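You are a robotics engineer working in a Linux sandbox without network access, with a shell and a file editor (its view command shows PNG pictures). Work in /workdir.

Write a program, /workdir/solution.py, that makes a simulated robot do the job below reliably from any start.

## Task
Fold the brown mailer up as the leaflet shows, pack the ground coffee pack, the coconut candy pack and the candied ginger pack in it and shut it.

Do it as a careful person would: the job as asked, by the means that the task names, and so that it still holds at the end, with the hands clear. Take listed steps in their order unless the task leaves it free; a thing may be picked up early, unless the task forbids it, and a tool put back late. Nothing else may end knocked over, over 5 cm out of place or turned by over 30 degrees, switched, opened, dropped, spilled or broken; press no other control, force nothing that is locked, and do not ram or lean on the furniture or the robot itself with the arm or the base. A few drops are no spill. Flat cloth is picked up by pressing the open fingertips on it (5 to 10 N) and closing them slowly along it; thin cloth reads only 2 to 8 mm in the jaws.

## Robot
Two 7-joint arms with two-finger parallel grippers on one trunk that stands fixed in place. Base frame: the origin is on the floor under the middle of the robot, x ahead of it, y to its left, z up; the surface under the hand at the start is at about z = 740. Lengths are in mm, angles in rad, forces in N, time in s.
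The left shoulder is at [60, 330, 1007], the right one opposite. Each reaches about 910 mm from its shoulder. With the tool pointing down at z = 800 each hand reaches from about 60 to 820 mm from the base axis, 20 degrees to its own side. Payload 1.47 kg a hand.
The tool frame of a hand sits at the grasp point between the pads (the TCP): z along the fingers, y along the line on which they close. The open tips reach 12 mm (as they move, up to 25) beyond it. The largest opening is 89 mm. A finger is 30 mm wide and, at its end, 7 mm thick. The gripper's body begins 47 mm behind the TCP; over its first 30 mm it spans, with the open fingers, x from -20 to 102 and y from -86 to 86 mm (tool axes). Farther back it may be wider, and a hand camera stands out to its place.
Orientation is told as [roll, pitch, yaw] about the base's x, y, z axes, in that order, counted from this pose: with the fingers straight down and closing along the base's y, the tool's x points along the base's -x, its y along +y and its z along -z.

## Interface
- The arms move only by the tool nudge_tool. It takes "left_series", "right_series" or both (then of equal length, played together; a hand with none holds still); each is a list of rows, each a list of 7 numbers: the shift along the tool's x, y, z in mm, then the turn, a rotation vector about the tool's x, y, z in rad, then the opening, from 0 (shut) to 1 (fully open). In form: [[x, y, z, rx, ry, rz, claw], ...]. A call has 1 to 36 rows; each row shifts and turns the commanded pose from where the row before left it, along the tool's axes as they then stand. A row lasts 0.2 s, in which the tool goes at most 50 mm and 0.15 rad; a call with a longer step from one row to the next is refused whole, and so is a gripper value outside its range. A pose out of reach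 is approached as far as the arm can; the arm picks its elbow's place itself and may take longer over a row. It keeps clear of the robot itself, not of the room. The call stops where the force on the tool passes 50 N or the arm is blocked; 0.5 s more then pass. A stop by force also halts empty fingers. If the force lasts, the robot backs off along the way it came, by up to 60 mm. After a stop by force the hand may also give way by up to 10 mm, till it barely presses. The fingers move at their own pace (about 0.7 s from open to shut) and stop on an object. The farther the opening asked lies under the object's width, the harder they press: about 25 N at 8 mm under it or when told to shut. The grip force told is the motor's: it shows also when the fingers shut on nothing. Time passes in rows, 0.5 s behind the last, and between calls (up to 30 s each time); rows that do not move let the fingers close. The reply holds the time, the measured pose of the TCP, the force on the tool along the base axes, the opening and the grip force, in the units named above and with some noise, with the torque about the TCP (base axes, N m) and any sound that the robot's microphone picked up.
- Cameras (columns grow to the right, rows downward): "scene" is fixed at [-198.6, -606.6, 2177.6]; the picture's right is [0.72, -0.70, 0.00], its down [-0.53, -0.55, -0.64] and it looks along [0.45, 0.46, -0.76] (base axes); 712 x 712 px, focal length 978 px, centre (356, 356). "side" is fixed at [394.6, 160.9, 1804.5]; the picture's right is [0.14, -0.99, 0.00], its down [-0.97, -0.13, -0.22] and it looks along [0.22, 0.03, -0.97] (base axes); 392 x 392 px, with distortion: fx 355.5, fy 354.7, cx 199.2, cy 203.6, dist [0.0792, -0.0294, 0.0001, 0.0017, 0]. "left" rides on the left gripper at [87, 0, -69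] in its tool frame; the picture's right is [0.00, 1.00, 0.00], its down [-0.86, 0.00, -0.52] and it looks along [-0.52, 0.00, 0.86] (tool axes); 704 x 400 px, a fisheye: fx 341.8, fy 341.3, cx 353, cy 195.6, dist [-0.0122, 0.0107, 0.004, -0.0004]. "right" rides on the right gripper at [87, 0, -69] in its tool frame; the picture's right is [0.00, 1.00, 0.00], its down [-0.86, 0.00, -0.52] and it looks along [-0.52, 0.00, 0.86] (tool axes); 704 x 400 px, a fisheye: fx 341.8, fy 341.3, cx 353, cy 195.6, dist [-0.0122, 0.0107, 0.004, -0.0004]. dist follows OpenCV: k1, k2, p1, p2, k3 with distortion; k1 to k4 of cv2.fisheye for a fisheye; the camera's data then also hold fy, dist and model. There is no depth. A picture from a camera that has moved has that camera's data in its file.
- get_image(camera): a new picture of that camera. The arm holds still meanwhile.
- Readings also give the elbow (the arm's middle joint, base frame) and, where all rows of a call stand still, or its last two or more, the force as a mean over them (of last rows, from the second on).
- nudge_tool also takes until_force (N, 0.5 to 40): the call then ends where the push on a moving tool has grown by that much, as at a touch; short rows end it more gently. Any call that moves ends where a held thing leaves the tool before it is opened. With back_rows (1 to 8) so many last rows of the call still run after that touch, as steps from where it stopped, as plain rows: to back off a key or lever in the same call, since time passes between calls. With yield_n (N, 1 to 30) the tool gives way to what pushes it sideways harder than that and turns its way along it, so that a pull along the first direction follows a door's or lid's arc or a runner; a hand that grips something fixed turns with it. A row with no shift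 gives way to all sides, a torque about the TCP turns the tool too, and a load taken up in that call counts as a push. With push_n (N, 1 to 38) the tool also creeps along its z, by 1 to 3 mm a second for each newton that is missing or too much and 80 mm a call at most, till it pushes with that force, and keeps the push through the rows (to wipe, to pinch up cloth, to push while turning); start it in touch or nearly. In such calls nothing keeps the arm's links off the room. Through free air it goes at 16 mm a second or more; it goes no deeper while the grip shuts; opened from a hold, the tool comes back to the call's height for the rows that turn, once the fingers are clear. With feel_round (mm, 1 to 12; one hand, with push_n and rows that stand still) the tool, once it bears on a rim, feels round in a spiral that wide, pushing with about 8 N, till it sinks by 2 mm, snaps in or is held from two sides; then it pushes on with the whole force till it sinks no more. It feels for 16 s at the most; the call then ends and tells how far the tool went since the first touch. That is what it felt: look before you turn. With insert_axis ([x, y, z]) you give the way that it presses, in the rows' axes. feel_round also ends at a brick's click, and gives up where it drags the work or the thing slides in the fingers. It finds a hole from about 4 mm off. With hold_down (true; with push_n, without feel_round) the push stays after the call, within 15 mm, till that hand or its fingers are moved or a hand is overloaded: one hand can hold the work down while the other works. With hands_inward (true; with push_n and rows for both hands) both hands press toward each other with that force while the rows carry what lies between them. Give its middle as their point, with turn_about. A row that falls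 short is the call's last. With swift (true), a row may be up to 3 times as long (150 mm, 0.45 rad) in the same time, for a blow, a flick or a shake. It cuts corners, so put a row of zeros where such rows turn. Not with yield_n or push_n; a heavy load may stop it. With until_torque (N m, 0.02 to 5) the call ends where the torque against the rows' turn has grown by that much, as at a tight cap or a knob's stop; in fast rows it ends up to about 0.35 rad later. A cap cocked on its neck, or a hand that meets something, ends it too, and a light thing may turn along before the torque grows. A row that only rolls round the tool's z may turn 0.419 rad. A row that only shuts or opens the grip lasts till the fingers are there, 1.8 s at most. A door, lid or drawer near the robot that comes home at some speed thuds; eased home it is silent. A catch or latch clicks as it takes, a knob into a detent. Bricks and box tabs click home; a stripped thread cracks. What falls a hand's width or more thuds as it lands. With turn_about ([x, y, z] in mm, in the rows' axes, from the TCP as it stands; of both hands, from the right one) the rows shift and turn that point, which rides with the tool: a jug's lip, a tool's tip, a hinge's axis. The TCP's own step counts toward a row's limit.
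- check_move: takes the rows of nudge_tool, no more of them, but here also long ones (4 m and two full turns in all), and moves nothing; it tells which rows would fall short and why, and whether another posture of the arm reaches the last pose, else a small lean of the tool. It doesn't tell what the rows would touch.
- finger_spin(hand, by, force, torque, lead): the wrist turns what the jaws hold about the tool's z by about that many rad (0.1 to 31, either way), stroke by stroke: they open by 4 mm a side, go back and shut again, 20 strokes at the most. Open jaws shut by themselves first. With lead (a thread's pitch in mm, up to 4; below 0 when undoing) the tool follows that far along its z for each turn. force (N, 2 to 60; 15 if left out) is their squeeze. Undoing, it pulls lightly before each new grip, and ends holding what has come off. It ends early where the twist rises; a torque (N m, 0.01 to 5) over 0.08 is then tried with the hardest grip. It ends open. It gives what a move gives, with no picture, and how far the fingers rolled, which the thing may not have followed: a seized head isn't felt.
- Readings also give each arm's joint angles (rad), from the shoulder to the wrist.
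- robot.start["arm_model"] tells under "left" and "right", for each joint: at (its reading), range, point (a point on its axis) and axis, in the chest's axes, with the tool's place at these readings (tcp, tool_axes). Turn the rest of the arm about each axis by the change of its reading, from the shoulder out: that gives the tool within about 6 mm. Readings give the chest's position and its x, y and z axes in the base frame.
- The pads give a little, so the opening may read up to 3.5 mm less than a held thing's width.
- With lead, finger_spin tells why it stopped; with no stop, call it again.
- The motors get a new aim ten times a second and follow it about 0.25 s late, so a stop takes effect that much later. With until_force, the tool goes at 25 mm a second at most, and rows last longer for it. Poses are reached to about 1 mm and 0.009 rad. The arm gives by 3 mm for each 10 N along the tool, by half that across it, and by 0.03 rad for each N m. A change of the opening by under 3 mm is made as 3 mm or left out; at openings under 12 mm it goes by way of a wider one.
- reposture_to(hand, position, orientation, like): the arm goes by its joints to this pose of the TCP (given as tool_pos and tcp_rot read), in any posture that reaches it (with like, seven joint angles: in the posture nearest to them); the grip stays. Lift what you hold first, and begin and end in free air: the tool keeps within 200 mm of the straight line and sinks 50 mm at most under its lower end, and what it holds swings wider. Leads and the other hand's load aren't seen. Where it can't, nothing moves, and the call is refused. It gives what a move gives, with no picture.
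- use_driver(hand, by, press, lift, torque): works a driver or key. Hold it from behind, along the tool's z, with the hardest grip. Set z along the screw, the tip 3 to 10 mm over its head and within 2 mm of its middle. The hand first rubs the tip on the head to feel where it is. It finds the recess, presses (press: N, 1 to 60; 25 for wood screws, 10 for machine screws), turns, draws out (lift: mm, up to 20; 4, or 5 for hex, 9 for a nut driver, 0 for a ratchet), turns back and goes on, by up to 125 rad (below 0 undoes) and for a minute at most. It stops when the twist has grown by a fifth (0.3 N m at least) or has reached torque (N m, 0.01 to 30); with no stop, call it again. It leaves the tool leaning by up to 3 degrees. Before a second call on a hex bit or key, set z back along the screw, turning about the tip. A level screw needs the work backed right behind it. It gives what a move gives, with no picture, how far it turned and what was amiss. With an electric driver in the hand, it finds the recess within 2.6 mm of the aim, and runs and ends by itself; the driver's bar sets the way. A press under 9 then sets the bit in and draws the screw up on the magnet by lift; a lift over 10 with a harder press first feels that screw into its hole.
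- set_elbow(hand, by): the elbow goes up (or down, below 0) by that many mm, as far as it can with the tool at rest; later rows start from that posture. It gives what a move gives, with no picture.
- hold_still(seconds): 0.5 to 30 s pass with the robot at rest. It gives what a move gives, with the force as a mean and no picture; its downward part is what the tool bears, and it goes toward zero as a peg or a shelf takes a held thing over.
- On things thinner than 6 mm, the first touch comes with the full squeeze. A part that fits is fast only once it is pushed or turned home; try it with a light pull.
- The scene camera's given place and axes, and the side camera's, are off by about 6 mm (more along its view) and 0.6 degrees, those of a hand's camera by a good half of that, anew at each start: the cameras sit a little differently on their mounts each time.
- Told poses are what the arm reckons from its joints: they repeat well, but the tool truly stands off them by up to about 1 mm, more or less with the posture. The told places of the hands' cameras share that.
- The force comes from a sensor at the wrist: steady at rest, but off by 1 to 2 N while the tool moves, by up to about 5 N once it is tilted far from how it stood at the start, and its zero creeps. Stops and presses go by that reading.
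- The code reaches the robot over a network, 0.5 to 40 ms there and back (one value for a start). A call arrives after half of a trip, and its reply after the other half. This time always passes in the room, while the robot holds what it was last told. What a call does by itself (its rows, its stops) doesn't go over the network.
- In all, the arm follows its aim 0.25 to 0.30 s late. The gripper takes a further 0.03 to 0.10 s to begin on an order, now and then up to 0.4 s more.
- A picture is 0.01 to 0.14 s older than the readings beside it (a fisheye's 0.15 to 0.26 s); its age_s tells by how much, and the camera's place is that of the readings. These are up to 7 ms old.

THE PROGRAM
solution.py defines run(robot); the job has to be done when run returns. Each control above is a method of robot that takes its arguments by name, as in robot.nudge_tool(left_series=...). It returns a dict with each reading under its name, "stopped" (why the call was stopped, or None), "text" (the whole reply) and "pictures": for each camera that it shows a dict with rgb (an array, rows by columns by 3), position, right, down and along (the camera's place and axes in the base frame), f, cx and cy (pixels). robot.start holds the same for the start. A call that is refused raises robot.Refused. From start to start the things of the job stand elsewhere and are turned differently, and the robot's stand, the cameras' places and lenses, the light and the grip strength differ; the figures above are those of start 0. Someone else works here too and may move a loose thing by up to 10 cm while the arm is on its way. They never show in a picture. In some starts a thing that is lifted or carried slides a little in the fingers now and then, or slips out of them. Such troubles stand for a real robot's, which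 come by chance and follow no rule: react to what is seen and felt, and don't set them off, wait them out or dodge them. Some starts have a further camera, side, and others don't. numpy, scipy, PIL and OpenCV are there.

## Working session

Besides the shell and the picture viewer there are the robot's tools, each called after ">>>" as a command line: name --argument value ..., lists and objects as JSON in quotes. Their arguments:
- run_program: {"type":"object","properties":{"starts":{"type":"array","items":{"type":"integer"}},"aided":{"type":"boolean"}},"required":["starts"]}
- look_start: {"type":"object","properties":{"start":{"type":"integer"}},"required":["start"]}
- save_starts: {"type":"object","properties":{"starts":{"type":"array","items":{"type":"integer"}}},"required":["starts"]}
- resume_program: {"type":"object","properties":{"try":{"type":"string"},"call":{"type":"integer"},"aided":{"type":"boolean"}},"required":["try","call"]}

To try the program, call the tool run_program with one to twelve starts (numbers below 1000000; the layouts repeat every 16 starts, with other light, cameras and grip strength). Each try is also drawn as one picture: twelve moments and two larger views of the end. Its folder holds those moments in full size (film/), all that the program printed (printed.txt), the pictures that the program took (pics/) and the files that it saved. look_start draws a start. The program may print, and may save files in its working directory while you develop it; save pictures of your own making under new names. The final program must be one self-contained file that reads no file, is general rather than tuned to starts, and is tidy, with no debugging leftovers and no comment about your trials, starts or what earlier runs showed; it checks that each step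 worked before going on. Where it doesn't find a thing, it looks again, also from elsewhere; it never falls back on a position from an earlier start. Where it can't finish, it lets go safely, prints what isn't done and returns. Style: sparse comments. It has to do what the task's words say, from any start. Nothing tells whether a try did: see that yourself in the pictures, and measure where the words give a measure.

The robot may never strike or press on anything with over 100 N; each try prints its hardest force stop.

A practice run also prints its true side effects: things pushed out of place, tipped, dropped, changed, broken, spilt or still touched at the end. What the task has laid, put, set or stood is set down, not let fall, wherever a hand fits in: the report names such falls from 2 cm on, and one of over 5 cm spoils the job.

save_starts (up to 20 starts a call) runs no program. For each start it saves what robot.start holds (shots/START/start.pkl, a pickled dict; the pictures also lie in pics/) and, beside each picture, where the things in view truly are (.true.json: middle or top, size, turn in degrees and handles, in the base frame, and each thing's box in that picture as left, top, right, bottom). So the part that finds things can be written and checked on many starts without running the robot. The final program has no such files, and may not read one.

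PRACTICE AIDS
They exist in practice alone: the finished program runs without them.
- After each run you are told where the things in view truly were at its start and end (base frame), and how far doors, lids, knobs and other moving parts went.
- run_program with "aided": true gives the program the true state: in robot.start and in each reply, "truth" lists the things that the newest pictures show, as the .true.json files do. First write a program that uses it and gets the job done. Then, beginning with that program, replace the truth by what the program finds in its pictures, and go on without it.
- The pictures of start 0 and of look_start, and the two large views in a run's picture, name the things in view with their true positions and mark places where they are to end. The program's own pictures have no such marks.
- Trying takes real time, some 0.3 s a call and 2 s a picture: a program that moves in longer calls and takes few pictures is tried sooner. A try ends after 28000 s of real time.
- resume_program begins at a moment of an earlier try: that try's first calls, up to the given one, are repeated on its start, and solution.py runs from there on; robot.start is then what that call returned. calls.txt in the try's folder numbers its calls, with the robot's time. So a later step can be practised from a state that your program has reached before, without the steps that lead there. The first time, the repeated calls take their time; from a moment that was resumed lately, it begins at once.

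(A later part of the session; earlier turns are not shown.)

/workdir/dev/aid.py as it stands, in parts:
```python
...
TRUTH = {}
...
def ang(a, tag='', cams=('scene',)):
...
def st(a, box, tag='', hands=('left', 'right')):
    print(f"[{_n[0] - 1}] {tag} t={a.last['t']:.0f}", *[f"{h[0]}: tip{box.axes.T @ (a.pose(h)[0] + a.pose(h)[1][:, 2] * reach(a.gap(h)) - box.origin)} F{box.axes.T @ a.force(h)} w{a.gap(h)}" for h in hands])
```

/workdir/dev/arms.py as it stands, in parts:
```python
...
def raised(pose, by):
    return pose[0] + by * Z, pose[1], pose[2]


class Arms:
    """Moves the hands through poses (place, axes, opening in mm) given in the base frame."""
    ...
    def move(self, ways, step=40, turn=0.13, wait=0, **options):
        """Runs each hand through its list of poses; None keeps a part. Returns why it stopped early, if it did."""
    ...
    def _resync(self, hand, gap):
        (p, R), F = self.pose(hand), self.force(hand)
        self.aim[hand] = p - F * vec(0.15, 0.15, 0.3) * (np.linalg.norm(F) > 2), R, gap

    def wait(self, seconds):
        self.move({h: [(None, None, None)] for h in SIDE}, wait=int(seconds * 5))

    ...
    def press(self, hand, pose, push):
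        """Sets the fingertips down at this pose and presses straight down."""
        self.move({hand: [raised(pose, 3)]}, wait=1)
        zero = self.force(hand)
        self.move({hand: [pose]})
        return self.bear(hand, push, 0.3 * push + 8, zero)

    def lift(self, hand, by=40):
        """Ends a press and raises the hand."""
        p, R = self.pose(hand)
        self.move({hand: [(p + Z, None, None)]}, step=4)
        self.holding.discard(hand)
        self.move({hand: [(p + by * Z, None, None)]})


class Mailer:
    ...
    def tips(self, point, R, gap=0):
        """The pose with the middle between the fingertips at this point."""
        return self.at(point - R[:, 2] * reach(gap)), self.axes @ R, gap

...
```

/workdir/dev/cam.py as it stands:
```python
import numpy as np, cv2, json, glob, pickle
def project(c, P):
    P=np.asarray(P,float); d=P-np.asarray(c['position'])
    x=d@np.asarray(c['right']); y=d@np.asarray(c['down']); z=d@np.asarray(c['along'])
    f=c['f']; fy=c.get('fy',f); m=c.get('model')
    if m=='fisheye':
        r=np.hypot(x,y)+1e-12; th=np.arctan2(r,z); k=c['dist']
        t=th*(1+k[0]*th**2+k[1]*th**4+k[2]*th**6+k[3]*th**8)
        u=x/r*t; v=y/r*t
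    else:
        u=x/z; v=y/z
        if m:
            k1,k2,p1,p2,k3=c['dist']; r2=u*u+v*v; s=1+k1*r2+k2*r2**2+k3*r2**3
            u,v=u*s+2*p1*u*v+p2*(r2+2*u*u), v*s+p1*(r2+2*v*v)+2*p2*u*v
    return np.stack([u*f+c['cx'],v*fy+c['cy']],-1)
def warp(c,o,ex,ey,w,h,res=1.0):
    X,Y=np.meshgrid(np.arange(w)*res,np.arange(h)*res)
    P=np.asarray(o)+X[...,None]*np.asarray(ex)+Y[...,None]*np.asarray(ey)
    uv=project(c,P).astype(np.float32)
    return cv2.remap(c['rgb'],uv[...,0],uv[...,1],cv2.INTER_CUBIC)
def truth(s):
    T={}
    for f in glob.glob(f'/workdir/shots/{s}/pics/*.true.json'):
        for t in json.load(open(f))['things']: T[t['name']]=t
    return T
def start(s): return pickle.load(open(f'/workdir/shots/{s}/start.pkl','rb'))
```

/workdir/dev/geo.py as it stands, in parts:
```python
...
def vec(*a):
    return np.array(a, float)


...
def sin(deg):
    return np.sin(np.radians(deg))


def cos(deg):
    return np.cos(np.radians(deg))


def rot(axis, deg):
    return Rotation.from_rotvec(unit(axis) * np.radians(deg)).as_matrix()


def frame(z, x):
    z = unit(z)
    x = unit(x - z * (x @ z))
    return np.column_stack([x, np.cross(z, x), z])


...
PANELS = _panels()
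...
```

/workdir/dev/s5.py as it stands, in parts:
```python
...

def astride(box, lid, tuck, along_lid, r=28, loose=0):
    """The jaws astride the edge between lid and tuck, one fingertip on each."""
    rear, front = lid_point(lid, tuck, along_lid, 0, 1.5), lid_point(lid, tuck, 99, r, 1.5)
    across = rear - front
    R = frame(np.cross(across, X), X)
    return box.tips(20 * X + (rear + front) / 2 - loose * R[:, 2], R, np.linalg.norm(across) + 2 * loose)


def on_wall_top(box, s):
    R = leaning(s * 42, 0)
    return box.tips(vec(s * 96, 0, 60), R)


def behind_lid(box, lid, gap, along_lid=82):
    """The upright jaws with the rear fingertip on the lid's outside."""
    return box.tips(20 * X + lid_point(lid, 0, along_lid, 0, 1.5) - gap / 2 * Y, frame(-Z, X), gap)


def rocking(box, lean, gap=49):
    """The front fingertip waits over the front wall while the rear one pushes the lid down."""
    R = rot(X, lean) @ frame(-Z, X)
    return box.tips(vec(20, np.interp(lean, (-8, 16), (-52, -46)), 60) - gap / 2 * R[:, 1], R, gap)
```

View /tmp/m.png

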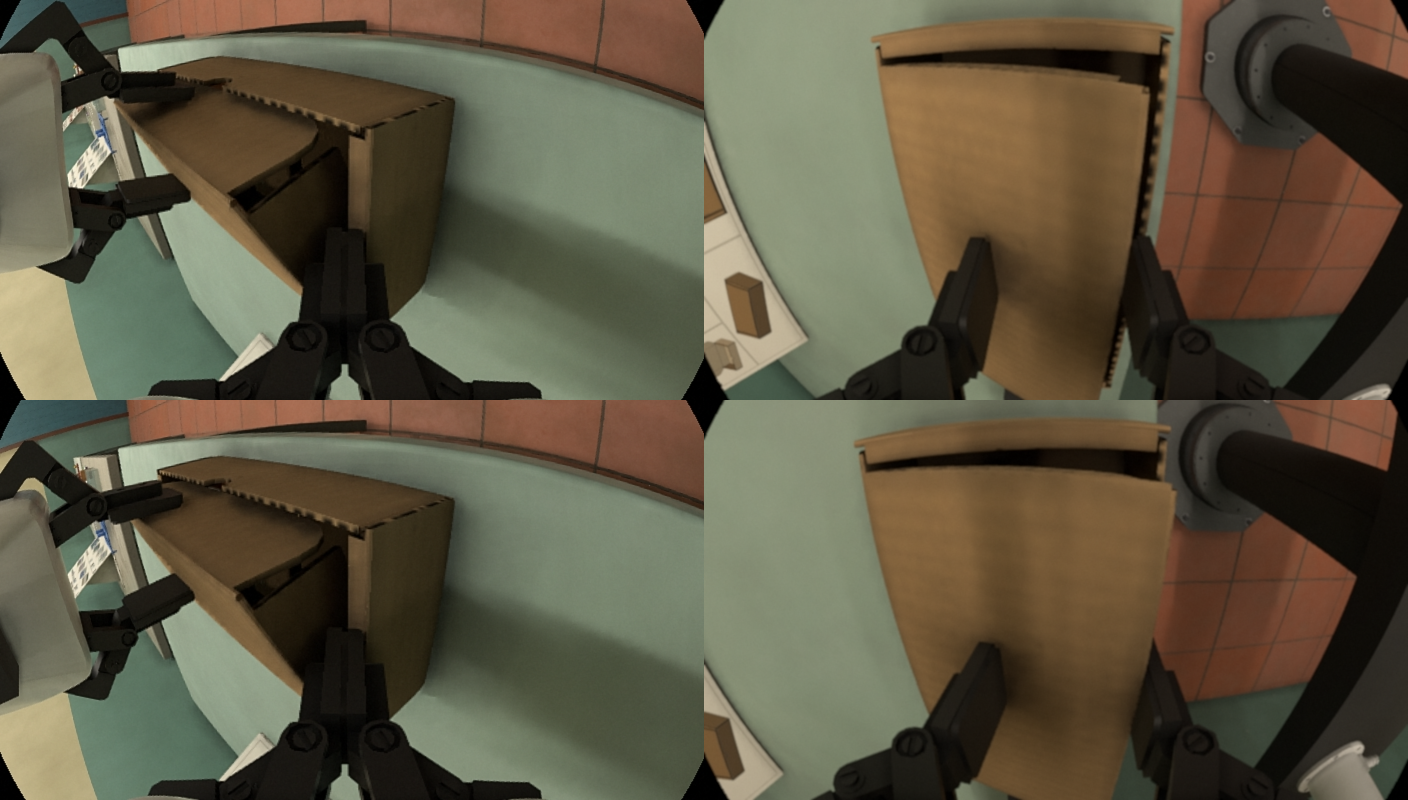

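```bash
cd /workdir/dev && python3 -c "
from cam import *
T=truth(7)
for n in T:
    if 'wing' in n or 'tuck' in n or 'coffee' in n or n.endswith('lid') or 'inside' in n: print(T[n])
s=start(7); c=s['pictures']['left']; print(s['pictures'].keys())
import numpy as np
m=T['brown mailer']; yaw=np.radians(m['yaw']); u=np.array([np.cos(yaw),np.sin(yaw),0]); v=np.array([-np.sin(yaw),np.cos(yaw),0]); o=np.array([*m['centre'][:2],743.])
im=warp(c,o-160*u+260*v,u,-v,700,800,0.25)
from geo import PANELS
for n in ('left wing','tuck','lid'):
    P=np.array(PANELS[n][3],float); P=np.c_[(P[:,0]+160)*4,(260-P[:,1])*4].astype(np.int32); cv2.polylines(im,[P],True,(255,0,0),1)
cv2.imwrite('/tmp/m.png',im[...,::-1])
"
```

```text
{'name': 'ground coffee pack', 'centre': [580.0, 370.0, 751.0], 'size': [44.0, 70.0, 22.0], 'yaw': 35.0, 'tilt': 0, 'foot_top_z': [740.0, 762.0], 'box': [431, 26, 526, 115]}
{'name': 'brown mailer inside', 'top': [576.0, 72.0, 743.0], 'size': [162.0, 76.0], 'yaw': -87.0}
{'name': 'brown mailer left lid wing', 'centre': [722.0, 190.0, 741.0], 'handles': [[732.0, 207.0, 741.0]], 'moves': 'turns', 'axis': [1.0, 0.04, 0.0], 'pivot': [721.0, 171.0, 741.0], 'now': 0.0, 'shut_open': [90.0, 0.0], 'box': [271, 156, 320, 229]}
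{'name': 'brown mailer lid', 'centre': [727.0, 79.0, 741.0], 'moves': 'turns', 'axis': [0.04, -1.0, 0.0], 'pivot': [677.0, 77.0, 741.0], 'now': -0.0, 'shut_open': [90.0, 0.0], 'box': [129, 155, 286, 239]}
{'name': 'brown mailer tuck flap', 'centre': [799.0, 82.0, 741.0], 'handles': [[814.0, 83.0, 741.0]], 'moves': 'turns', 'axis': [0.04, -1.0, 0.0], 'pivot': [776.0, 81.0, 741.0], 'now': -0.0, 'shut_open': [90.0, 0.0], 'box': [157, 229, 285, 267]}
dict_keys(['scene', 'right', 'left', 'side'])
```

View /tmp/m.png

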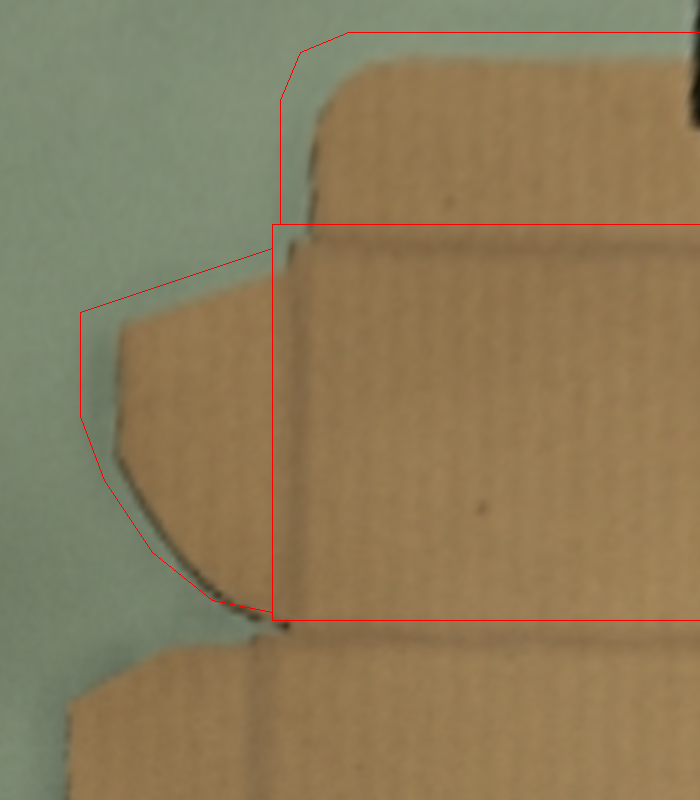

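```bash
cd /workdir
python3 - <<'EOF'
s=open('dev/s5.py').read()
s=s[:s.index('def rocking')]
s=s.replace("r=28, loose=0","r=23, loose=0").replace("vec(s * 96, 0, 60)","vec(s * 98, -20, 60)")
s+='''def pushing_lid(box, z, lean, gap):
    """The rear fingertip at this height on the lid, the front one clear of the front wall."""
    R = rot(X, lean) @ frame(-Z, X)
    return box.tips(vec(20, -60 + gap, z) + gap / 2 * R[:, 1], R, gap)
'''
open('dev/s5.py','w').write(s)
EOF
cat > dev/e30.py <<'EOF'


def run(robot):
    a = Arms(robot); edge = 430; box = ang(a); hand = 'right'
    a.holding.add('left'); a._resync('left', 0)
    a.move({hand: [raised(a.aim[hand], 50)]})
    a.lift('left', 15)
    box = ang(a)
    a.press('left', on_wall_top(box, -1), 20); st(a, box, 'held'); box = ang(a)
    first = behind_lid(box, 40, 75)
    a.move({hand: [raised(first, 40)]}); a.move({hand: [first]}, step=20)
    a.move({hand: [behind_lid(box, t, 75) for t in range(40, 53, 4)]}, step=8); st(a, box, 'lid'); ang(a, cams=('scene', hand))
    a.move({hand: [astride(box, 52, 64, 82)]}, step=4, wait=3); st(a, box, 'astride'); ang(a, cams=('scene', hand))
    for lid, t, s in ((52, 80, 76), (52, 95, 68), (52, 109, 62), (60, 109, 58), (68, 107, 56), (74, 104, 56)):
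        a.move({hand: [astride(box, lid, t, s)]}, step=3, turn=0.04, wait=1); st(a, box, f'astride {lid} {t}', [hand]); ang(a, cams=('scene', hand, 'left'))
    gap = a.aim[hand][2]
    for z, lean in ((69, 14), (62, 7), (55, 0), (51, 0)):
        a.move({hand: [pushing_lid(box, z, lean, gap)]}, step=3, turn=0.04, wait=1); st(a, box, f'push {z}', [hand]); ang(a, cams=('scene', hand, 'left'))
        if 'left' in a.holding:
            a.holding.discard('left'); p, R, _ = a.aim['left']; a.move({'left': [(p + 6 * Z, R, 0), (p - 50 * R[:, 2], R, 0)]}, step=10); ang(a, 'let go')
    a.move({hand: [raised(a.aim[hand], 60)]}, step=3); ang(a, 'free', cams=('scene', hand, 'left'))
    a.wait(5); ang(a, 'free', cams=('scene', hand, 'left'))
EOF
dev/mk.sh geo.py arms.py aid.py s1.py s2.py s3.py s4.py s5.py e30.py; tail -1 runs/043_start7/calls.txt
```

```text
ok
540 751.1 s get_image
```

>>> resume_program --try "043_start7" --call 540 --aided true

```text
start 7: the program ran to its end; ended at 795 s after 70 calls; force stops 0; side effects: none; picture: runs/044_start7/film.png
truly, at the start (base frame, mm): brown mailer middle [572.0, 72.0, 741.0], turned -87.0 degrees; ground coffee pack middle [580.0, 370.0, 751.0], turned 35.0 degrees; brown mailer inside top [576.0, 72.0, 743.0], turned -87.0 degrees; coconut candy pack middle [694.0, -144.0, 751.0], turned -159.0 degrees; candied ginger pack middle [524.0, -211.0, 751.0], turned 161.0 degrees; brown mailer left inner wall middle [564.0, 261.0, 741.0], turned to 0.0 degrees (shut 90.0, open 0.0); brown mailer left wall top middle [565.0, 232.0, 741.0], turned to -0.0 degrees (shut 90.0, open 0.0); brown mailer left back ear middle [644.0, 198.0, 741.0], turned to 0.0 degrees (shut 90.0, open 0.0); brown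 mailer left outer wall middle [567.0, 202.0, 741.0], turned to -0.0 degrees (shut 90.0, open 0.0); brown mailer left lid wing middle [722.0, 190.0, 741.0], turned to 0.0 degrees (shut 90.0, open 0.0); brown mailer left front ear middle [490.0, 191.0, 741.0], turned to -0.0 degrees (shut 90.0, open 0.0); brown mailer back wall middle [650.0, 76.0, 741.0], turned to -0.0 degrees (shut 90.0, open 0.0); brown mailer lid middle [727.0, 79.0, 741.0], turned to -0.0 degrees (shut 90.0, open 0.0); brown mailer front wall middle [495.0, 69.0, 741.0], turned to 0.0 degrees (shut 90.0, open 0.0); brown mailer right front ear middle [501.0, -53.0, 741.0], turned to -0.0 degrees (shut 90.0, open 0.0); brown mailer tuck flap middle [799.0, 82.0, 741.0], turned to -0.0 degrees (shut 90.0, open 0.0)
truly, at the end (base frame, mm): brown mailer middle [500.0, -6.0, 741.0], turned -93.0 degrees; ground coffee pack middle [502.0, 52.0, 754.0], turned -93.0 degrees; brown mailer inside top [504.0, -6.0, 743.0], turned -93.0 degrees; coconut candy pack middle [499.0, -4.0, 754.0], turned -93.0 degrees; candied ginger pack middle [497.0, -60.0, 754.0], turned -92.0 degrees; brown mailer tuck flap middle [450.0, -3.0, 850.0], turned to 52.7 degrees (shut 90.0, open 0.0); brown mailer lid middle [511.0, -6.0, 825.0], turned to 50.6 degrees (shut 90.0, open 0.0); brown mailer left wall top middle [506.0, 94.0, 794.0], turned to 91.5 degrees (shut 90.0, open 0.0); brown mailer left lid wing middle [504.0, 82.0, 811.0], turned to 102.6 degrees (shut 90.0, open 0.0); brown mailer left outer wall middle [506.0, 98.0, 768.0], turned to 89.5 degrees (shut 90.0, open 0.0); brown mailer right lid wing middle [494.0, -94.0, 811.0], turned to 100.2 degrees (shut 90.0, open 0.0); brown mailer front wall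 middle [449.0, -3.0, 768.0], turned to 90.7 degrees (shut 90.0, open 0.0); brown mailer right wall top middle [494.0, -106.0, 794.0], turned to 92.3 degrees (shut 90.0, open 0.0); brown mailer right inner wall middle [494.0, -102.0, 769.0], turned to 86.9 degrees (shut 90.0, open 0.0); brown mailer back wall middle [551.0, -9.0, 768.0], turned to 91.2 degrees (shut 90.0, open 0.0); brown mailer right outer wall middle [494.0, -109.0, 768.0], turned to 89.5 degrees (shut 90.0, open 0.0)
truly, parts that move: brown mailer left inner wall turns from 90 (shut) to 0 (open) degrees: 0 at the start, 0 to 88.6 on the way, 87.7 at the end; brown mailer left wall top turns from 90 (shut) to 0 (open) degrees: -0 at the start, -0 to 91.8 on the way, 91.5 at the end; brown mailer left back ear turns from 90 (shut) to 0 (open) degrees: 0 at the start, 0 to 0 on the way, 0 at the end; brown mailer left outer wall turns from 90 (shut) to 0 (open) degrees: -0 at the start, -0 to 90.5 on the way, 89.5 at the end; brown mailer left lid wing turns from 90 (shut) to 0 (open) degrees: 0 at the start, 0 to 107.7 on the way, 102.6 at the end; brown mailer left front ear turns from 90 (shut) to 0 (open) degrees: -0 at the start, -0 to 90 on the way, 89.4 at the end; brown mailer back wall turns from 90 (shut) to 0 (open) degrees: -0 at the start, -0 to 91.5 on the way, 91.2 at the end; brown mailer lid turns from 90 (shut) to 0 (open) degrees: -0 at the start, -0 to 85.3 on the way, 50.6 at the end
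] F[0.1 0.4 1.1] w75.2
[17]  (chain 115) 496 -4 741 -92 0 fw=89 lfe=89 liw=88 llw=103 low=90 lwt=92 l=50 rfe=89 rlw=100 rwt=92 tf=66
[18] astride t=766 l: tip[-110.3  -22.2   43.3] F[-1.1 -0.9  0.2] w0.0 r: tip[ 20.1 -29.4 106.7] F[ 0.1 -0.1  0.5] w36.0
[20]  (chain 115) 496 -4 741 -91 0 fw=89 lfe=89 liw=88 llw=103 low=90 lwt=92 l=50 riw=87 rlw=100 rwt=92 tf=67
[21] astride 52 80 t=767 r: tip[ 19.7 -26.2 102. ] F[ 0.2 -0.3  0.9] w36.4
[24]  500 -4 741 -91 0 bw=91 fw=89 lfe=89 liw=88 llw=103 low=90 lwt=92 l=52 riw=87 rlw=100 row=90 rwt=92 tf=72
[25] astride 52 95 t=769 r: tip[ 20.  -19.9  97.4] F[ 1.  -0.4  1.1] w39.6
[28]  507 -5 741 -91 0 bw=91 fw=89 lfe=89 llw=103 low=90 lwt=92 l=55 riw=87 rlw=100 row=90 rwt=92 tf=72
[29] astride 52 109 t=770 r: tip[ 20.3 -15.4  94.1] F[-0.5 -1.2  1.7] w39.6
[32]  511 -6 741 -91 0 bw=91 fw=89 lfe=89 llw=103 low=90 lwt=92 l=57 riw=87 rlw=100 row=90 rwt=92 tf=72
[33] astride 60 109 t=772 r: tip[ 20.  -17.9  83.5] F[-0.4  0.8  1.7] w42.8
[36]  512 -6 741 -92 0 bw=91 fw=89 lfe=89 llw=103 low=90 lwt=92 l=63 rfe=89 riw=87 rlw=100 row=90 rwt=92 tf=70
[37] astride 68 107 t=774 r: tip[ 20.3 -20.6  73.4] F[ 0.2 -0.8  2.5] w43.5
[40]  513 -6 741 -92 0 bw=91 fw=89 lfe=89 llw=103 low=90 lwt=92 l=70 rfe=89 riw=87 rlw=100 row=90 rwt=92 tf=69
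[41] astride 74 104 t=776 r: tip[ 20.3 -23.5  65.4] F[0.3 0.3 1.3] w46.3
[44]  512 -5 741 -92 0 bw=91 fw=89 lfe=89 llw=103 low=90 lwt=92 l=75 rfe=89 riw=87 rlw=100 row=90 rwt=92 tf=67
[45] push 69 t=778 r: tip[ 20.3 -36.1  64. ] F[0.6 1.  2.1] w46.3
[48]  501 -6 741 -93 0 bw=92 fw=89 lfe=89 llw=103 low=90 lwt=92 l=76 rfe=89 riw=87 rlw=100 row=90 rwt=92 tf=66
[50] let go 500 -6 741 -93 0 bw=92 fw=89 lfe=89 llw=103 low=90 lwt=92 l=76 rfe=89 riw=87 rlw=100 row=90 rwt=92 tf=66
[51] push 62 t=781 r: tip[ 20.2 -36.2  59.7] F[ 1.3 -0.7  2.8] w46.3
[54]  500 -6 741 -93 0 bw=91 fw=90 lfe=89 llw=103 low=90 lwt=92 l=83 rfe=89 riw=87 rlw=100 row=90 rwt=92 tf=64
[55] push 55 t=783 r: tip[ 20.2 -34.8  59.4] F[1.4 1.1 7.1] w46.8
[58]  500 -6 741 -93 0 bw=92 fw=90 liw=88 llw=103 low=90 lwt=92 l=85 rfe=89 riw=87 rlw=100 row=90 rwt=92 tf=55
[59] push 51 t=784 r: tip[ 19.9 -32.6  57.7] F[ 1.3  2.9 10.2] w47.6
[62]  500 -6 741 -93 0 bw=92 fw=91 liw=88 llw=103 low=90 lwt=92 l=85 rfe=89 riw=87 rlw=100 row=90 rwt=92 tf=52
[66] free 500 -6 741 -93 0 bw=91 fw=91 llw=103 low=90 lwt=92 l=51 riw=87 rlw=100 row=90 rwt=92 tf=53
[70] free 500 -6 741 -93 0 bw=91 fw=91 llw=103 low=90 lwt=92 l=51 riw=87 rlw=100 row=90 rwt=92 tf=53
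```

```bash
cd /workdir
sed -i 's/R = leaning(s \* 42, 0)/R = leaning(s * 65, 0)/; s/vec(s \* 98, -20, 60)/vec(s * 97, -10, 61)/' dev/s5.py
cat > dev/e30.py <<'EOF'


def run(robot):
    a = Arms(robot); edge = 430; box = ang(a); hand = 'right'
    top = on_wall_top(box, -1)
    a.move({'left': [(top[0] - 30 * top[1][:, 2] + 15 * Z, *top[1:])]})
    a.press('left', top, 20); st(a, box, 'held'); box = ang(a)
    first = behind_lid(box, 40, 75)
    a.move({hand: [raised(first, 40)]}); a.move({hand: [first]}, step=20)
    a.move({hand: [behind_lid(box, t, 75) for t in range(40, 53, 4)]}, step=8); st(a, box, 'lid'); ang(a, cams=('scene', hand))
    a.move({hand: [astride(box, 52, 60, 82)]}, step=4, wait=3); st(a, box, 'astride'); ang(a, cams=('scene', hand))
    for lid, t, s in ((52, 80, 76), (52, 95, 68), (52, 109, 62), (60, 109, 58), (68, 107, 56), (74, 104, 56)):
        a.move({hand: [astride(box, lid, t, s)]}, step=3, turn=0.04, wait=1); st(a, box, f'astride {lid} {t}', [hand]); ang(a, cams=('scene', hand, 'left'))
    gap = a.aim[hand][2]
    for z, lean in ((69, 14), (62, 7), (55, 0), (51, 0)):
        a.move({hand: [pushing_lid(box, z, lean, gap)]}, step=3, turn=0.04, wait=1); st(a, box, f'push {z}', [hand]); ang(a, cams=('scene', hand, 'left'))
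        if 'left' in a.holding:
            a.holding.discard('left'); p, R, _ = a.aim['left']; a.move({'left': [(p + 8 * Z, R, 0), (p + 8 * Z - 50 * R[:, 2], R, 0)]}, step=10); ang(a, 'let go')
    a.move({hand: [raised(a.aim[hand], 60)]}, step=3); ang(a, 'free', cams=('scene', hand, 'left'))
    a.wait(5); ang(a, 'free', cams=('scene', hand, 'left'))
EOF
dev/mk.sh geo.py arms.py aid.py s1.py s2.py s3.py s4.py s5.py e30.py; tail -1 runs/044_start7/calls.txt
```

```text
ok
610 794.8 s get_image
```

>>> resume_program --try "044_start7" --call 610 --aided true

```text
start 7: the program ran to its end; ended at 839 s after 68 calls; force stops 0; side effects: none; picture: runs/045_start7/film.png
truly, at the start (base frame, mm): brown mailer middle [572.0, 72.0, 741.0], turned -87.0 degrees; ground coffee pack middle [580.0, 370.0, 751.0], turned 35.0 degrees; brown mailer inside top [576.0, 72.0, 743.0], turned -87.0 degrees; coconut candy pack middle [694.0, -144.0, 751.0], turned -159.0 degrees; candied ginger pack middle [524.0, -211.0, 751.0], turned 161.0 degrees; brown mailer left inner wall middle [564.0, 261.0, 741.0], turned to 0.0 degrees (shut 90.0, open 0.0); brown mailer left wall top middle [565.0, 232.0, 741.0], turned to -0.0 degrees (shut 90.0, open 0.0); brown mailer left back ear middle [644.0, 198.0, 741.0], turned to 0.0 degrees (shut 90.0, open 0.0); brown mailer left outer wall middle [567.0, 202.0, 741.0], turned to -0.0 degrees (shut 90.0, open 0.0); brown mailer left lid wing middle [722.0, 190.0, 741.0], turned to 0.0 degrees (shut 90.0, open 0.0); brown mailer left front ear middle [490.0, 191.0, 741.0], turned to -0.0 degrees (shut 90.0, open 0.0); brown mailer back wall middle [650.0, 76.0, 741.0], turned to -0.0 degrees (shut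 90.0, open 0.0); brown mailer lid middle [727.0, 79.0, 741.0], turned to -0.0 degrees (shut 90.0, open 0.0); brown mailer front wall middle [495.0, 69.0, 741.0], turned to 0.0 degrees (shut 90.0, open 0.0); brown mailer right front ear middle [501.0, -53.0, 741.0], turned to -0.0 degrees (shut 90.0, open 0.0); brown mailer tuck flap middle [799.0, 82.0, 741.0], turned to -0.0 degrees (shut 90.0, open 0.0)
truly, at the end (base frame, mm): brown mailer middle [496.0, -7.0, 741.0], turned -93.0 degrees; coconut candy pack middle [494.0, -5.0, 754.0], turned -94.0 degrees; candied ginger pack middle [492.0, -62.0, 754.0], turned -92.0 degrees; brown mailer tuck flap middle [447.0, -4.0, 845.0], turned to 65.7 degrees (shut 90.0, open 0.0); brown mailer lid middle [507.0, -8.0, 825.0], turned to 50.6 degrees (shut 90.0, open 0.0); brown mailer left wall top middle [502.0, 93.0, 794.0], turned to 91.5 degrees (shut 90.0, open 0.0); brown mailer left lid wing middle [500.0, 81.0, 811.0], turned to 102.6 degrees (shut 90.0, open 0.0); brown mailer left outer wall middle [502.0, 96.0, 768.0], turned to 89.5 degrees (shut 90.0, open 0.0); brown mailer right lid wing middle [489.0, -95.0, 811.0], turned to 100.2 degrees (shut 90.0, open 0.0); brown mailer front wall middle [444.0, -4.0, 768.0], turned to 89.4 degrees (shut 90.0, open 0.0); brown mailer right wall top middle [490.0, -107.0, 794.0], turned to 92.3 degrees (shut 90.0, open 0.0); brown mailer right inner wall middle [490.0, -103.0, 769.0], turned to 86.9 degrees (shut 90.0, open 0.0); brown mailer back wall middle [546.0, -10.0, 768.0], turned to 91.3 degrees (shut 90.0, open 0.0); brown mailer right outer wall middle [489.0, -110.0, 768.0], turned to 89.5 degrees (shut 90.0, open 0.0)
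truly, parts that move: brown mailer left inner wall turns from 90 (shut) to 0 (open) degrees: 0 at the start, 0 to 87.7 on the way, 87.7 at the end; brown mailer left wall top turns from 90 (shut) to 0 (open) degrees: -0 at the start, -0 to 91.8 on the way, 91.5 at the end; brown mailer left back ear turns from 90 (shut) to 0 (open) degrees: 0 at the start, 0 to 0 on the way, 0 at the end; brown mailer left outer wall turns from 90 (shut) to 0 (open) degrees: -0 at the start, -0 to 90.5 on the way, 89.5 at the end; brown mailer left lid wing turns from 90 (shut) to 0 (open) degrees: 0 at the start, 0 to 102.8 on the way, 102.6 at the end; brown mailer left front ear turns from 90 (shut) to 0 (open) degrees: -0 at the start, -0 to 90 on the way, 89.4 at the end; brown mailer back wall turns from 90 (shut) to 0 (open) degrees: -0 at the start, -0 to 91.5 on the way, 91.3 at the end; brown mailer lid turns from 90 (shut) to 0 (open) degrees: -0 at the start, -0 to 85.3 on the way, 50.6 at the end
 -5 741 -93 0 bw=91 fw=91 llw=103 low=90 lwt=92 l=51 riw=87 rlw=100 row=90 rwt=92 tf=53
[15] astride t=808 l: tip[-97.7 -10.4  58.7] F[ 0.1  0.5 17.6] w0.0 r: tip[ 20.8 -30.2 107.3] F[ 0.1 -0.3  0.4] w36.0
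[17]  500 -5 741 -93 0 bw=91 fw=91 llw=103 low=90 lwt=92 l=52 riw=87 rlw=100 row=90 rwt=92 tf=59
[18] astride 52 80 t=810 r: tip[ 19.7 -25.7 102.9] F[-0.5 -1.7  1.3] w36.4
[21]  500 -5 741 -93 0 bw=90 fw=91 llw=103 low=89 lwt=92 l=54 riw=87 rlw=100 row=90 rwt=92 tf=75
[22] astride 52 95 t=811 r: tip[ 19.5 -21.5  97.6] F[ 0.5 -3.4  1.7] w40.0
[25]  500 -5 741 -93 0 bw=89 fw=91 llw=103 low=89 lwt=92 l=55 riw=87 rlw=100 row=90 rwt=92 tf=86
[26] astride 52 109 t=813 r: tip[ 19.7 -16.7  94.4] F[ 1.4 -4.5  2.6] w40.5
[29]  500 -5 741 -93 0 bw=88 fw=91 llw=103 low=89 lwt=92 l=56 riw=87 rlw=100 row=90 rwt=92 tf=99
[30] astride 60 109 t=815 r: tip[ 19.7 -19.8  83.8] F[ 0.6 -4.2  2.1] w42.0
[33]  501 -5 741 -93 0 bw=88 fw=91 llw=103 low=89 lwt=92 l=64 riw=87 rlw=100 row=90 rwt=92 tf=100
[34] astride 68 107 t=817 r: tip[ 18.4 -22.1  77.6] F[ 0.2 -5.8  9.1] w46.3
[37]  501 -5 741 -93 0 bw=88 fw=91 llw=103 low=89 lwt=92 l=65 riw=87 rlw=100 row=90 rwt=92 tf=96
[38] astride 74 104 t=819 r: tip[ 18.1 -22.6  75.5] F[ 3.2 -8.7 19.4] w48.9
[41]  501 -5 741 -93 0 bw=88 fw=91 llw=103 low=89 lwt=92 l=66 rfe=89 riw=87 rlw=100 row=90 rwt=92 tf=97
[42] push 69 t=821 r: tip[ 18.1 -27.3  75.5] F[-0.4  7.4 15.3] w48.0
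[45]  500 -5 741 -93 0 bw=92 fw=88 lfe=89 llw=103 low=90 lwt=92 l=62 rfe=89 riw=87 rlw=100 row=90 rwt=92 tf=97
[47] let go 499 -5 741 -93 0 bw=91 fw=88 lfe=89 llw=103 low=90 lwt=92 l=62 rfe=89 riw=87 rlw=100 row=90 rwt=92 tf=97
[48] push 62 t=825 r: tip[ 17.7 -27.3  77.1] F[ 2.1  1.  27.3] w48.4
[51]  499 -5 741 -93 0 bw=89 fw=86 lfe=89 llw=103 low=89 lwt=92 l=65 rfe=89 riw=87 rlw=100 row=90 rwt=92 tf=91
[52] push 55 t=827 r: tip[ 17.5 -24.3  78.2] F[ 1.3  2.4 35. ] w52.4
[55]  499 -5 741 -93 0 bw=91 fw=88 lfe=89 llw=103 low=90 lwt=92 l=62 rfe=89 riw=87 rlw=100 row=90 rwt=92 tf=96
[56] push 51 t=828 r: tip[ 17.5 -24.1  78.1] F[ 2.8  1.5 42.7] w52.8
[59]  499 -5 741 -93 0 bw=91 fw=89 llw=103 low=90 lwt=92 l=62 rfe=89 riw=87 rlw=100 row=90 rwt=92 tf=97
  [60] stop: stopped in row 8 (right hand): the held thing left the tool; the commanded pose is now the measured 
[64] free 496 -7 741 -93 0 bw=91 fw=89 llw=103 low=90 lwt=92 l=51 rfe=89 riw=87 rlw=100 row=90 rwt=92 tf=66
[68] free 496 -7 741 -93 0 bw=91 fw=89 llw=103 low=90 lwt=92 l=51 riw=87 rlw=100 row=90 rwt=92 tf=66
```

```bash
cd /workdir
sed -i 's/r=23, loose=0/r=33, loose=0/' dev/s5.py
python3 - <<'EOF'
s=open('dev/e30.py').read()
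s=s.replace("((52, 80, 76), (52, 95, 68), (52, 109, 62), (60, 109, 58), (68, 107, 56), (74, 104, 56))","((52, 80, 74), (52, 95, 66), (52, 105, 60), (53, 114, 56), (61, 114, 54), (68, 110, 53))")
s=s.replace("((69, 14), (62, 7), (55, 0), (51, 0))","((71, 12), (62, 7), (55, 0), (51, 0))")
s=s.replace("st(a, box, f'push {z}', [hand]); ang(a, cams=('scene', hand, 'left'))\n","st(a, box, f'push {z}', [hand]); ang(a, cams=('scene', hand, 'left'))\n        if TRUTH['lid']['now'] < 67: return\n")
open('dev/e30.py','w').write(s)
EOF
dev/mk.sh geo.py arms.py aid.py s1.py s2.py s3.py s4.py s5.py e30.py; tail -1 runs/045_start7/calls.txt
```

```text
ok
678 839.3 s get_image
```

>>> resume_program --try "045_start7" --call 678 --aided true

```text
start 7: the program ran to its end; ended at 880 s after 67 calls; force stops 0; side effects: none; picture: runs/046_start7/film.png
truly, at the start (base frame, mm): brown mailer middle [572.0, 72.0, 741.0], turned -87.0 degrees; ground coffee pack middle [580.0, 370.0, 751.0], turned 35.0 degrees; brown mailer inside top [576.0, 72.0, 743.0], turned -87.0 degrees; coconut candy pack middle [694.0, -144.0, 751.0], turned -159.0 degrees; candied ginger pack middle [524.0, -211.0, 751.0], turned 161.0 degrees; brown mailer left inner wall middle [564.0, 261.0, 741.0], turned to 0.0 degrees (shut 90.0, open 0.0); brown mailer left wall top middle [565.0, 232.0, 741.0], turned to -0.0 degrees (shut 90.0, open 0.0); brown mailer left back ear middle [644.0, 198.0, 741.0], turned to 0.0 degrees (shut 90.0, open 0.0); brown mailer left outer wall middle [567.0, 202.0, 741.0], turned to -0.0 degrees (shut 90.0, open 0.0); brown mailer left lid wing middle [722.0, 190.0, 741.0], turned to 0.0 degrees (shut 90.0, open 0.0); brown mailer left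 front ear middle [490.0, 191.0, 741.0], turned to -0.0 degrees (shut 90.0, open 0.0); brown mailer back wall middle [650.0, 76.0, 741.0], turned to -0.0 degrees (shut 90.0, open 0.0); brown mailer lid middle [727.0, 79.0, 741.0], turned to -0.0 degrees (shut 90.0, open 0.0); brown mailer front wall middle [495.0, 69.0, 741.0], turned to 0.0 degrees (shut 90.0, open 0.0); brown mailer right front ear middle [501.0, -53.0, 741.0], turned to -0.0 degrees (shut 90.0, open 0.0); brown mailer tuck flap middle [799.0, 82.0, 741.0], turned to -0.0 degrees (shut 90.0, open 0.0)
truly, at the end (base frame, mm): brown mailer middle [494.0, 1.0, 741.0], turned -93.0 degrees; brown mailer left wall top middle [499.0, 101.0, 794.0], turned to 91.6 degrees (shut 90.0, open 0.0); brown mailer left outer wall middle [499.0, 104.0, 768.0], turned to 89.5 degrees (shut 90.0, open 0.0); brown mailer left inner wall middle [499.0, 97.0, 769.0], turned to 87.7 degrees (shut 90.0, open 0.0); brown mailer lid middle [495.0, 1.0, 792.0], turned to 91.5 degrees (shut 90.0, open 0.0); brown mailer front wall middle [443.0, 3.0, 768.0], turned to 89.3 degrees (shut 90.0, open 0.0); brown mailer tuck flap middle [446.0, 3.0, 767.0], turned to 88.0 degrees (shut 90.0, open 0.0); brown mailer right wall top middle [490.0, -99.0, 794.0], turned to 92.3 degrees (shut 90.0, open 0.0); brown mailer right lid wing middle [491.0, -88.0, 773.0], turned to 100.2 degrees (shut 90.0, open 0.0); brown mailer right inner wall middle [490.0, -96.0, 769.0], turned to 86.9 degrees (shut 90.0, open 0.0); brown mailer right outer wall middle [489.0, -103.0, 768.0], turned to 89.5 degrees (shut 90.0, open 0.0); brown mailer back wall middle [545.0, -2.0, 768.0], turned to 91.1 degrees (shut 90.0, open 0.0)
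truly, parts that move: brown mailer left inner wall turns from 90 (shut) to 0 (open) degrees: 0 at the start, 0 to 87.7 on the way, 87.7 at the end; brown mailer left wall top turns from 90 (shut) to 0 (open) degrees: -0 at the start, -0 to 91.6 on the way, 91.6 at the end; brown mailer left back ear turns from 90 (shut) to 0 (open) degrees: 0 at the start, 0 to 0 on the way, 0 at the end; brown mailer left outer wall turns from 90 (shut) to 0 (open) degrees: -0 at the start, -0 to 89.5 on the way, 89.5 at the end; brown mailer left lid wing turns from 90 (shut) to 0 (open) degrees: 0 at the start, 0 to 102.6 on the way, 102.6 at the end; brown mailer left front ear turns from 90 (shut) to 0 (open) degrees: -0 at the start, -0 to 89.4 on the way, 89.4 at the end; brown mailer back wall turns from 90 (shut) to 0 (open) degrees: -0 at the start, -0 to 91.5 on the way, 91.1 at the end; brown mailer lid turns from 90 (shut) to 0 (open) degrees: -0 at the start, -0 to 91.5 on the way, 91.5 at the end
w74.8
[14]  496 -7 741 -93 0 bw=91 fw=89 llw=103 low=90 lwt=92 l=51 rfe=89 riw=87 rlw=100 row=90 rwt=92 tf=66
[15] astride t=852 l: tip[-97.5 -10.4  58.4] F[-0.1  1.3 18.3] w0.0 r: tip[ 19.6 -34.2 105.5] F[ 0.2 -0.2  0.1] w45.6
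[17]  496 -7 741 -93 0 bw=91 fw=89 llw=103 low=90 lwt=92 l=51 rfe=89 riw=87 rlw=100 row=90 rwt=92 tf=66
[18] astride 52 80 t=853 r: tip[ 20.3 -29.1  98.4] F[ 0.1 -1.9  0.9] w46.1
[21]  496 -7 741 -93 0 bw=90 fw=89 llw=103 low=90 lwt=92 l=52 rfe=89 riw=87 rlw=100 row=90 rwt=92 tf=79
[22] astride 52 95 t=855 r: tip[ 20.4 -22.9  92.1] F[ 0.2 -2.9  1.5] w46.3
[25]  496 -7 741 -93 0 bw=90 fw=89 lfe=89 llw=103 low=90 lwt=92 l=54 rfe=89 riw=87 rlw=100 row=90 rwt=92 tf=94
[26] astride 52 105 t=856 r: tip[ 20.3 -18.5  89.2] F[ 0.8 -3.4  1.6] w46.3
[29]  496 -7 741 -93 0 bw=89 fw=89 lfe=89 llw=103 low=90 lwt=92 l=54 rfe=89 riw=87 rlw=100 row=90 rwt=92 tf=102
[30] astride 53 114 t=858 r: tip[ 20.2 -15.3  85.6] F[ 0.6 -3.9  1.8] w44.4
[33]  496 -7 741 -93 0 bw=89 fw=89 lfe=89 liw=88 llw=103 low=90 lwt=92 l=56 rfe=89 riw=87 rlw=100 row=90 rwt=92 tf=111
[34] astride 61 114 t=860 r: tip[ 20.1 -18.4  76.3] F[ 0.1 -3.2  1.3] w45.6
[37]  496 -7 741 -93 0 bw=89 fw=89 lfe=89 liw=88 llw=103 low=90 lwt=92 l=63 rfe=89 riw=87 rlw=100 rwt=92 tf=110
[38] astride 68 110 t=862 r: tip[ 20.4 -21.   67.3] F[ 0.6 -2.9  0.9] w49.1
[41]  496 -7 741 -93 0 bw=89 fw=89 lfe=89 liw=88 llw=103 low=90 lwt=92 l=70 rfe=89 riw=87 rlw=100 rwt=92 tf=105
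[42] push 71 t=864 r: tip[ 20.6 -35.3  66.6] F[0.7 0.8 1.2] w48.9
[45]  496 -7 741 -93 0 bw=91 fw=89 lfe=89 liw=88 llw=103 low=90 lwt=92 l=75 rfe=89 riw=87 rlw=100 row=90 rwt=92 tf=100
[47] let go 494 1 741 -93 0 bw=91 fw=89 lfe=89 llw=103 low=90 lwt=92 l=75 rfe=89 riw=87 rlw=100 row=90 rwt=92 tf=100
[48] push 62 t=867 r: tip[ 20.  -35.3  59.5] F[ 0.5 -0.9  2.8] w48.9
[51]  494 1 741 -93 0 bw=91 fw=89 lfe=89 llw=103 low=90 lwt=92 l=83 rfe=89 riw=87 rlw=100 row=90 rwt=92 tf=96
[52] push 55 t=868 r: tip[ 20.3 -35.8  55.6] F[ 0.1 -0.9  2.6] w48.9
[55]  494 1 741 -93 0 bw=91 fw=89 liw=88 llw=103 low=90 lwt=92 l=90 rfe=89 riw=87 rlw=100 row=90 rwt=92 tf=90
[56] push 51 t=870 r: tip[ 20.4 -34.9  52.8] F[ 0.3 -0.3  4.4] w48.9
[59]  494 1 741 -93 0 bw=91 fw=89 liw=88 llw=103 low=90 lwt=92 l=92 rfe=89 riw=87 rlw=100 row=90 rwt=92 tf=88
[63] free 494 1 741 -93 0 bw=91 fw=89 liw=88 low=90 lwt=92 l=92 rfe=89 riw=87 rlw=100 row=90 rwt=92 tf=88
[67] free 494 1 741 -93 0 bw=91 fw=89 liw=88 low=90 lwt=92 l=92 riw=87 rlw=100 row=90 rwt=92 tf=88
```

View /workdir/runs/046_start7/film.png

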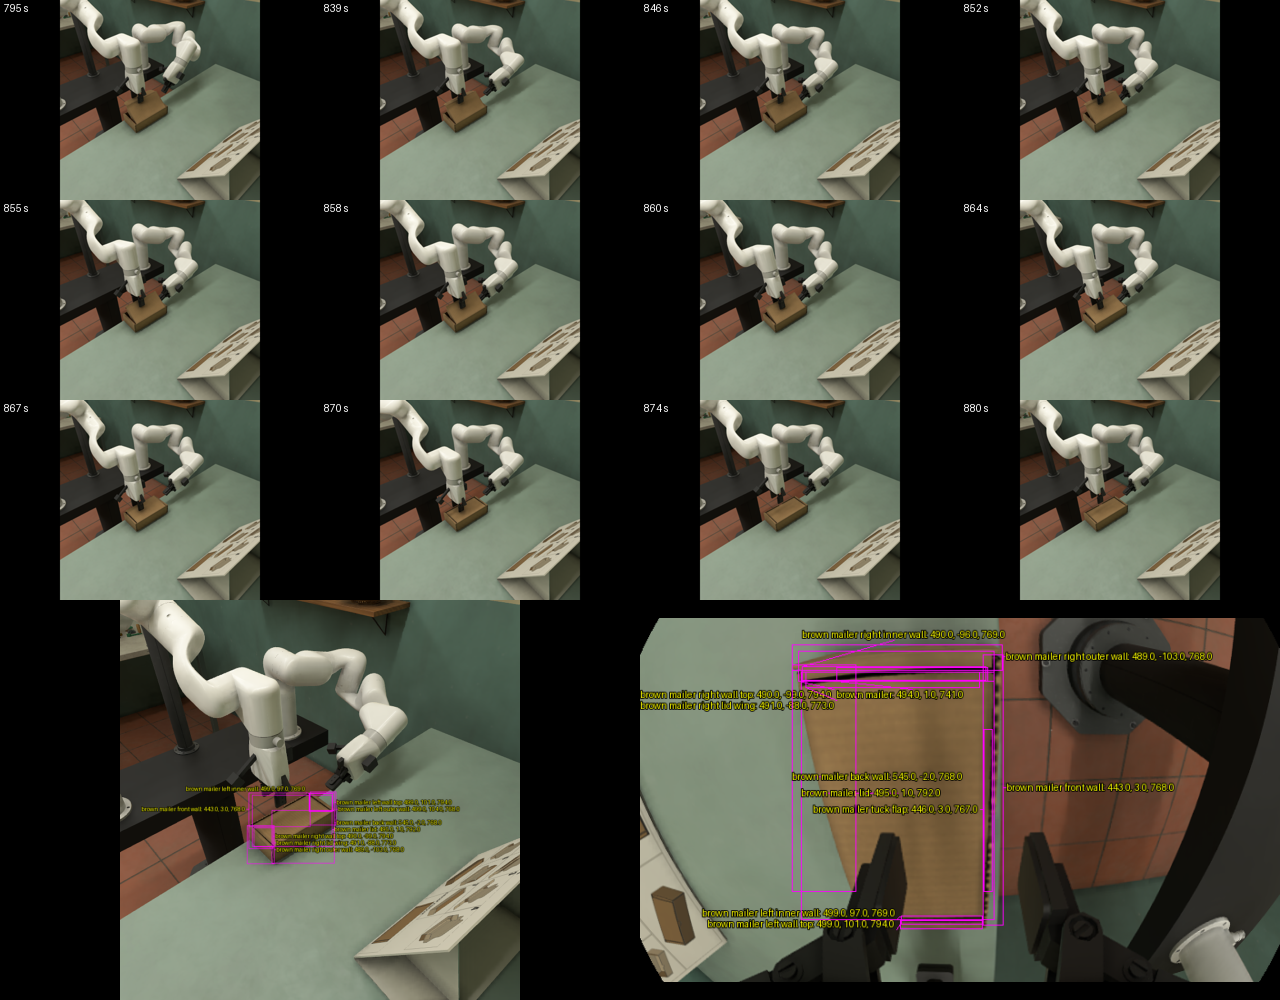

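```bash
cd /workdir
cat runs/046_start7/printed.txt | head -5
```

```text
[1]  496 -7 741 -93 0 bw=91 fw=89 llw=103 low=90 lwt=92 l=51 riw=87 rlw=100 row=90 rwt=92 tf=66
[8] held t=846 l: tip[-97.6 -10.4  58.5] F[ 0.2  1.6 18.5] w0.0 r: tip[ 18.9 -33.2 111.2] F[ 0.3 -0.2  0.2] w44.8
[9]  496 -7 741 -93 0 bw=91 fw=89 llw=103 low=90 lwt=92 l=51 riw=87 rlw=100 row=90 rwt=92 tf=66
[12] lid t=850 l: tip[-97.6 -10.3  58.4] F[ 0.1  1.7 18.1] w0.0 r: tip[ 20.  -49.  106.3] F[ 0.2 -0.2  0. ] w74.8
[14]  496 -7 741 -93 0 bw=91 fw=89 llw=103 low=90 lwt=92 l=51 rfe=89 riw=87 rlw=100 row=90 rwt=92 tf=66
```

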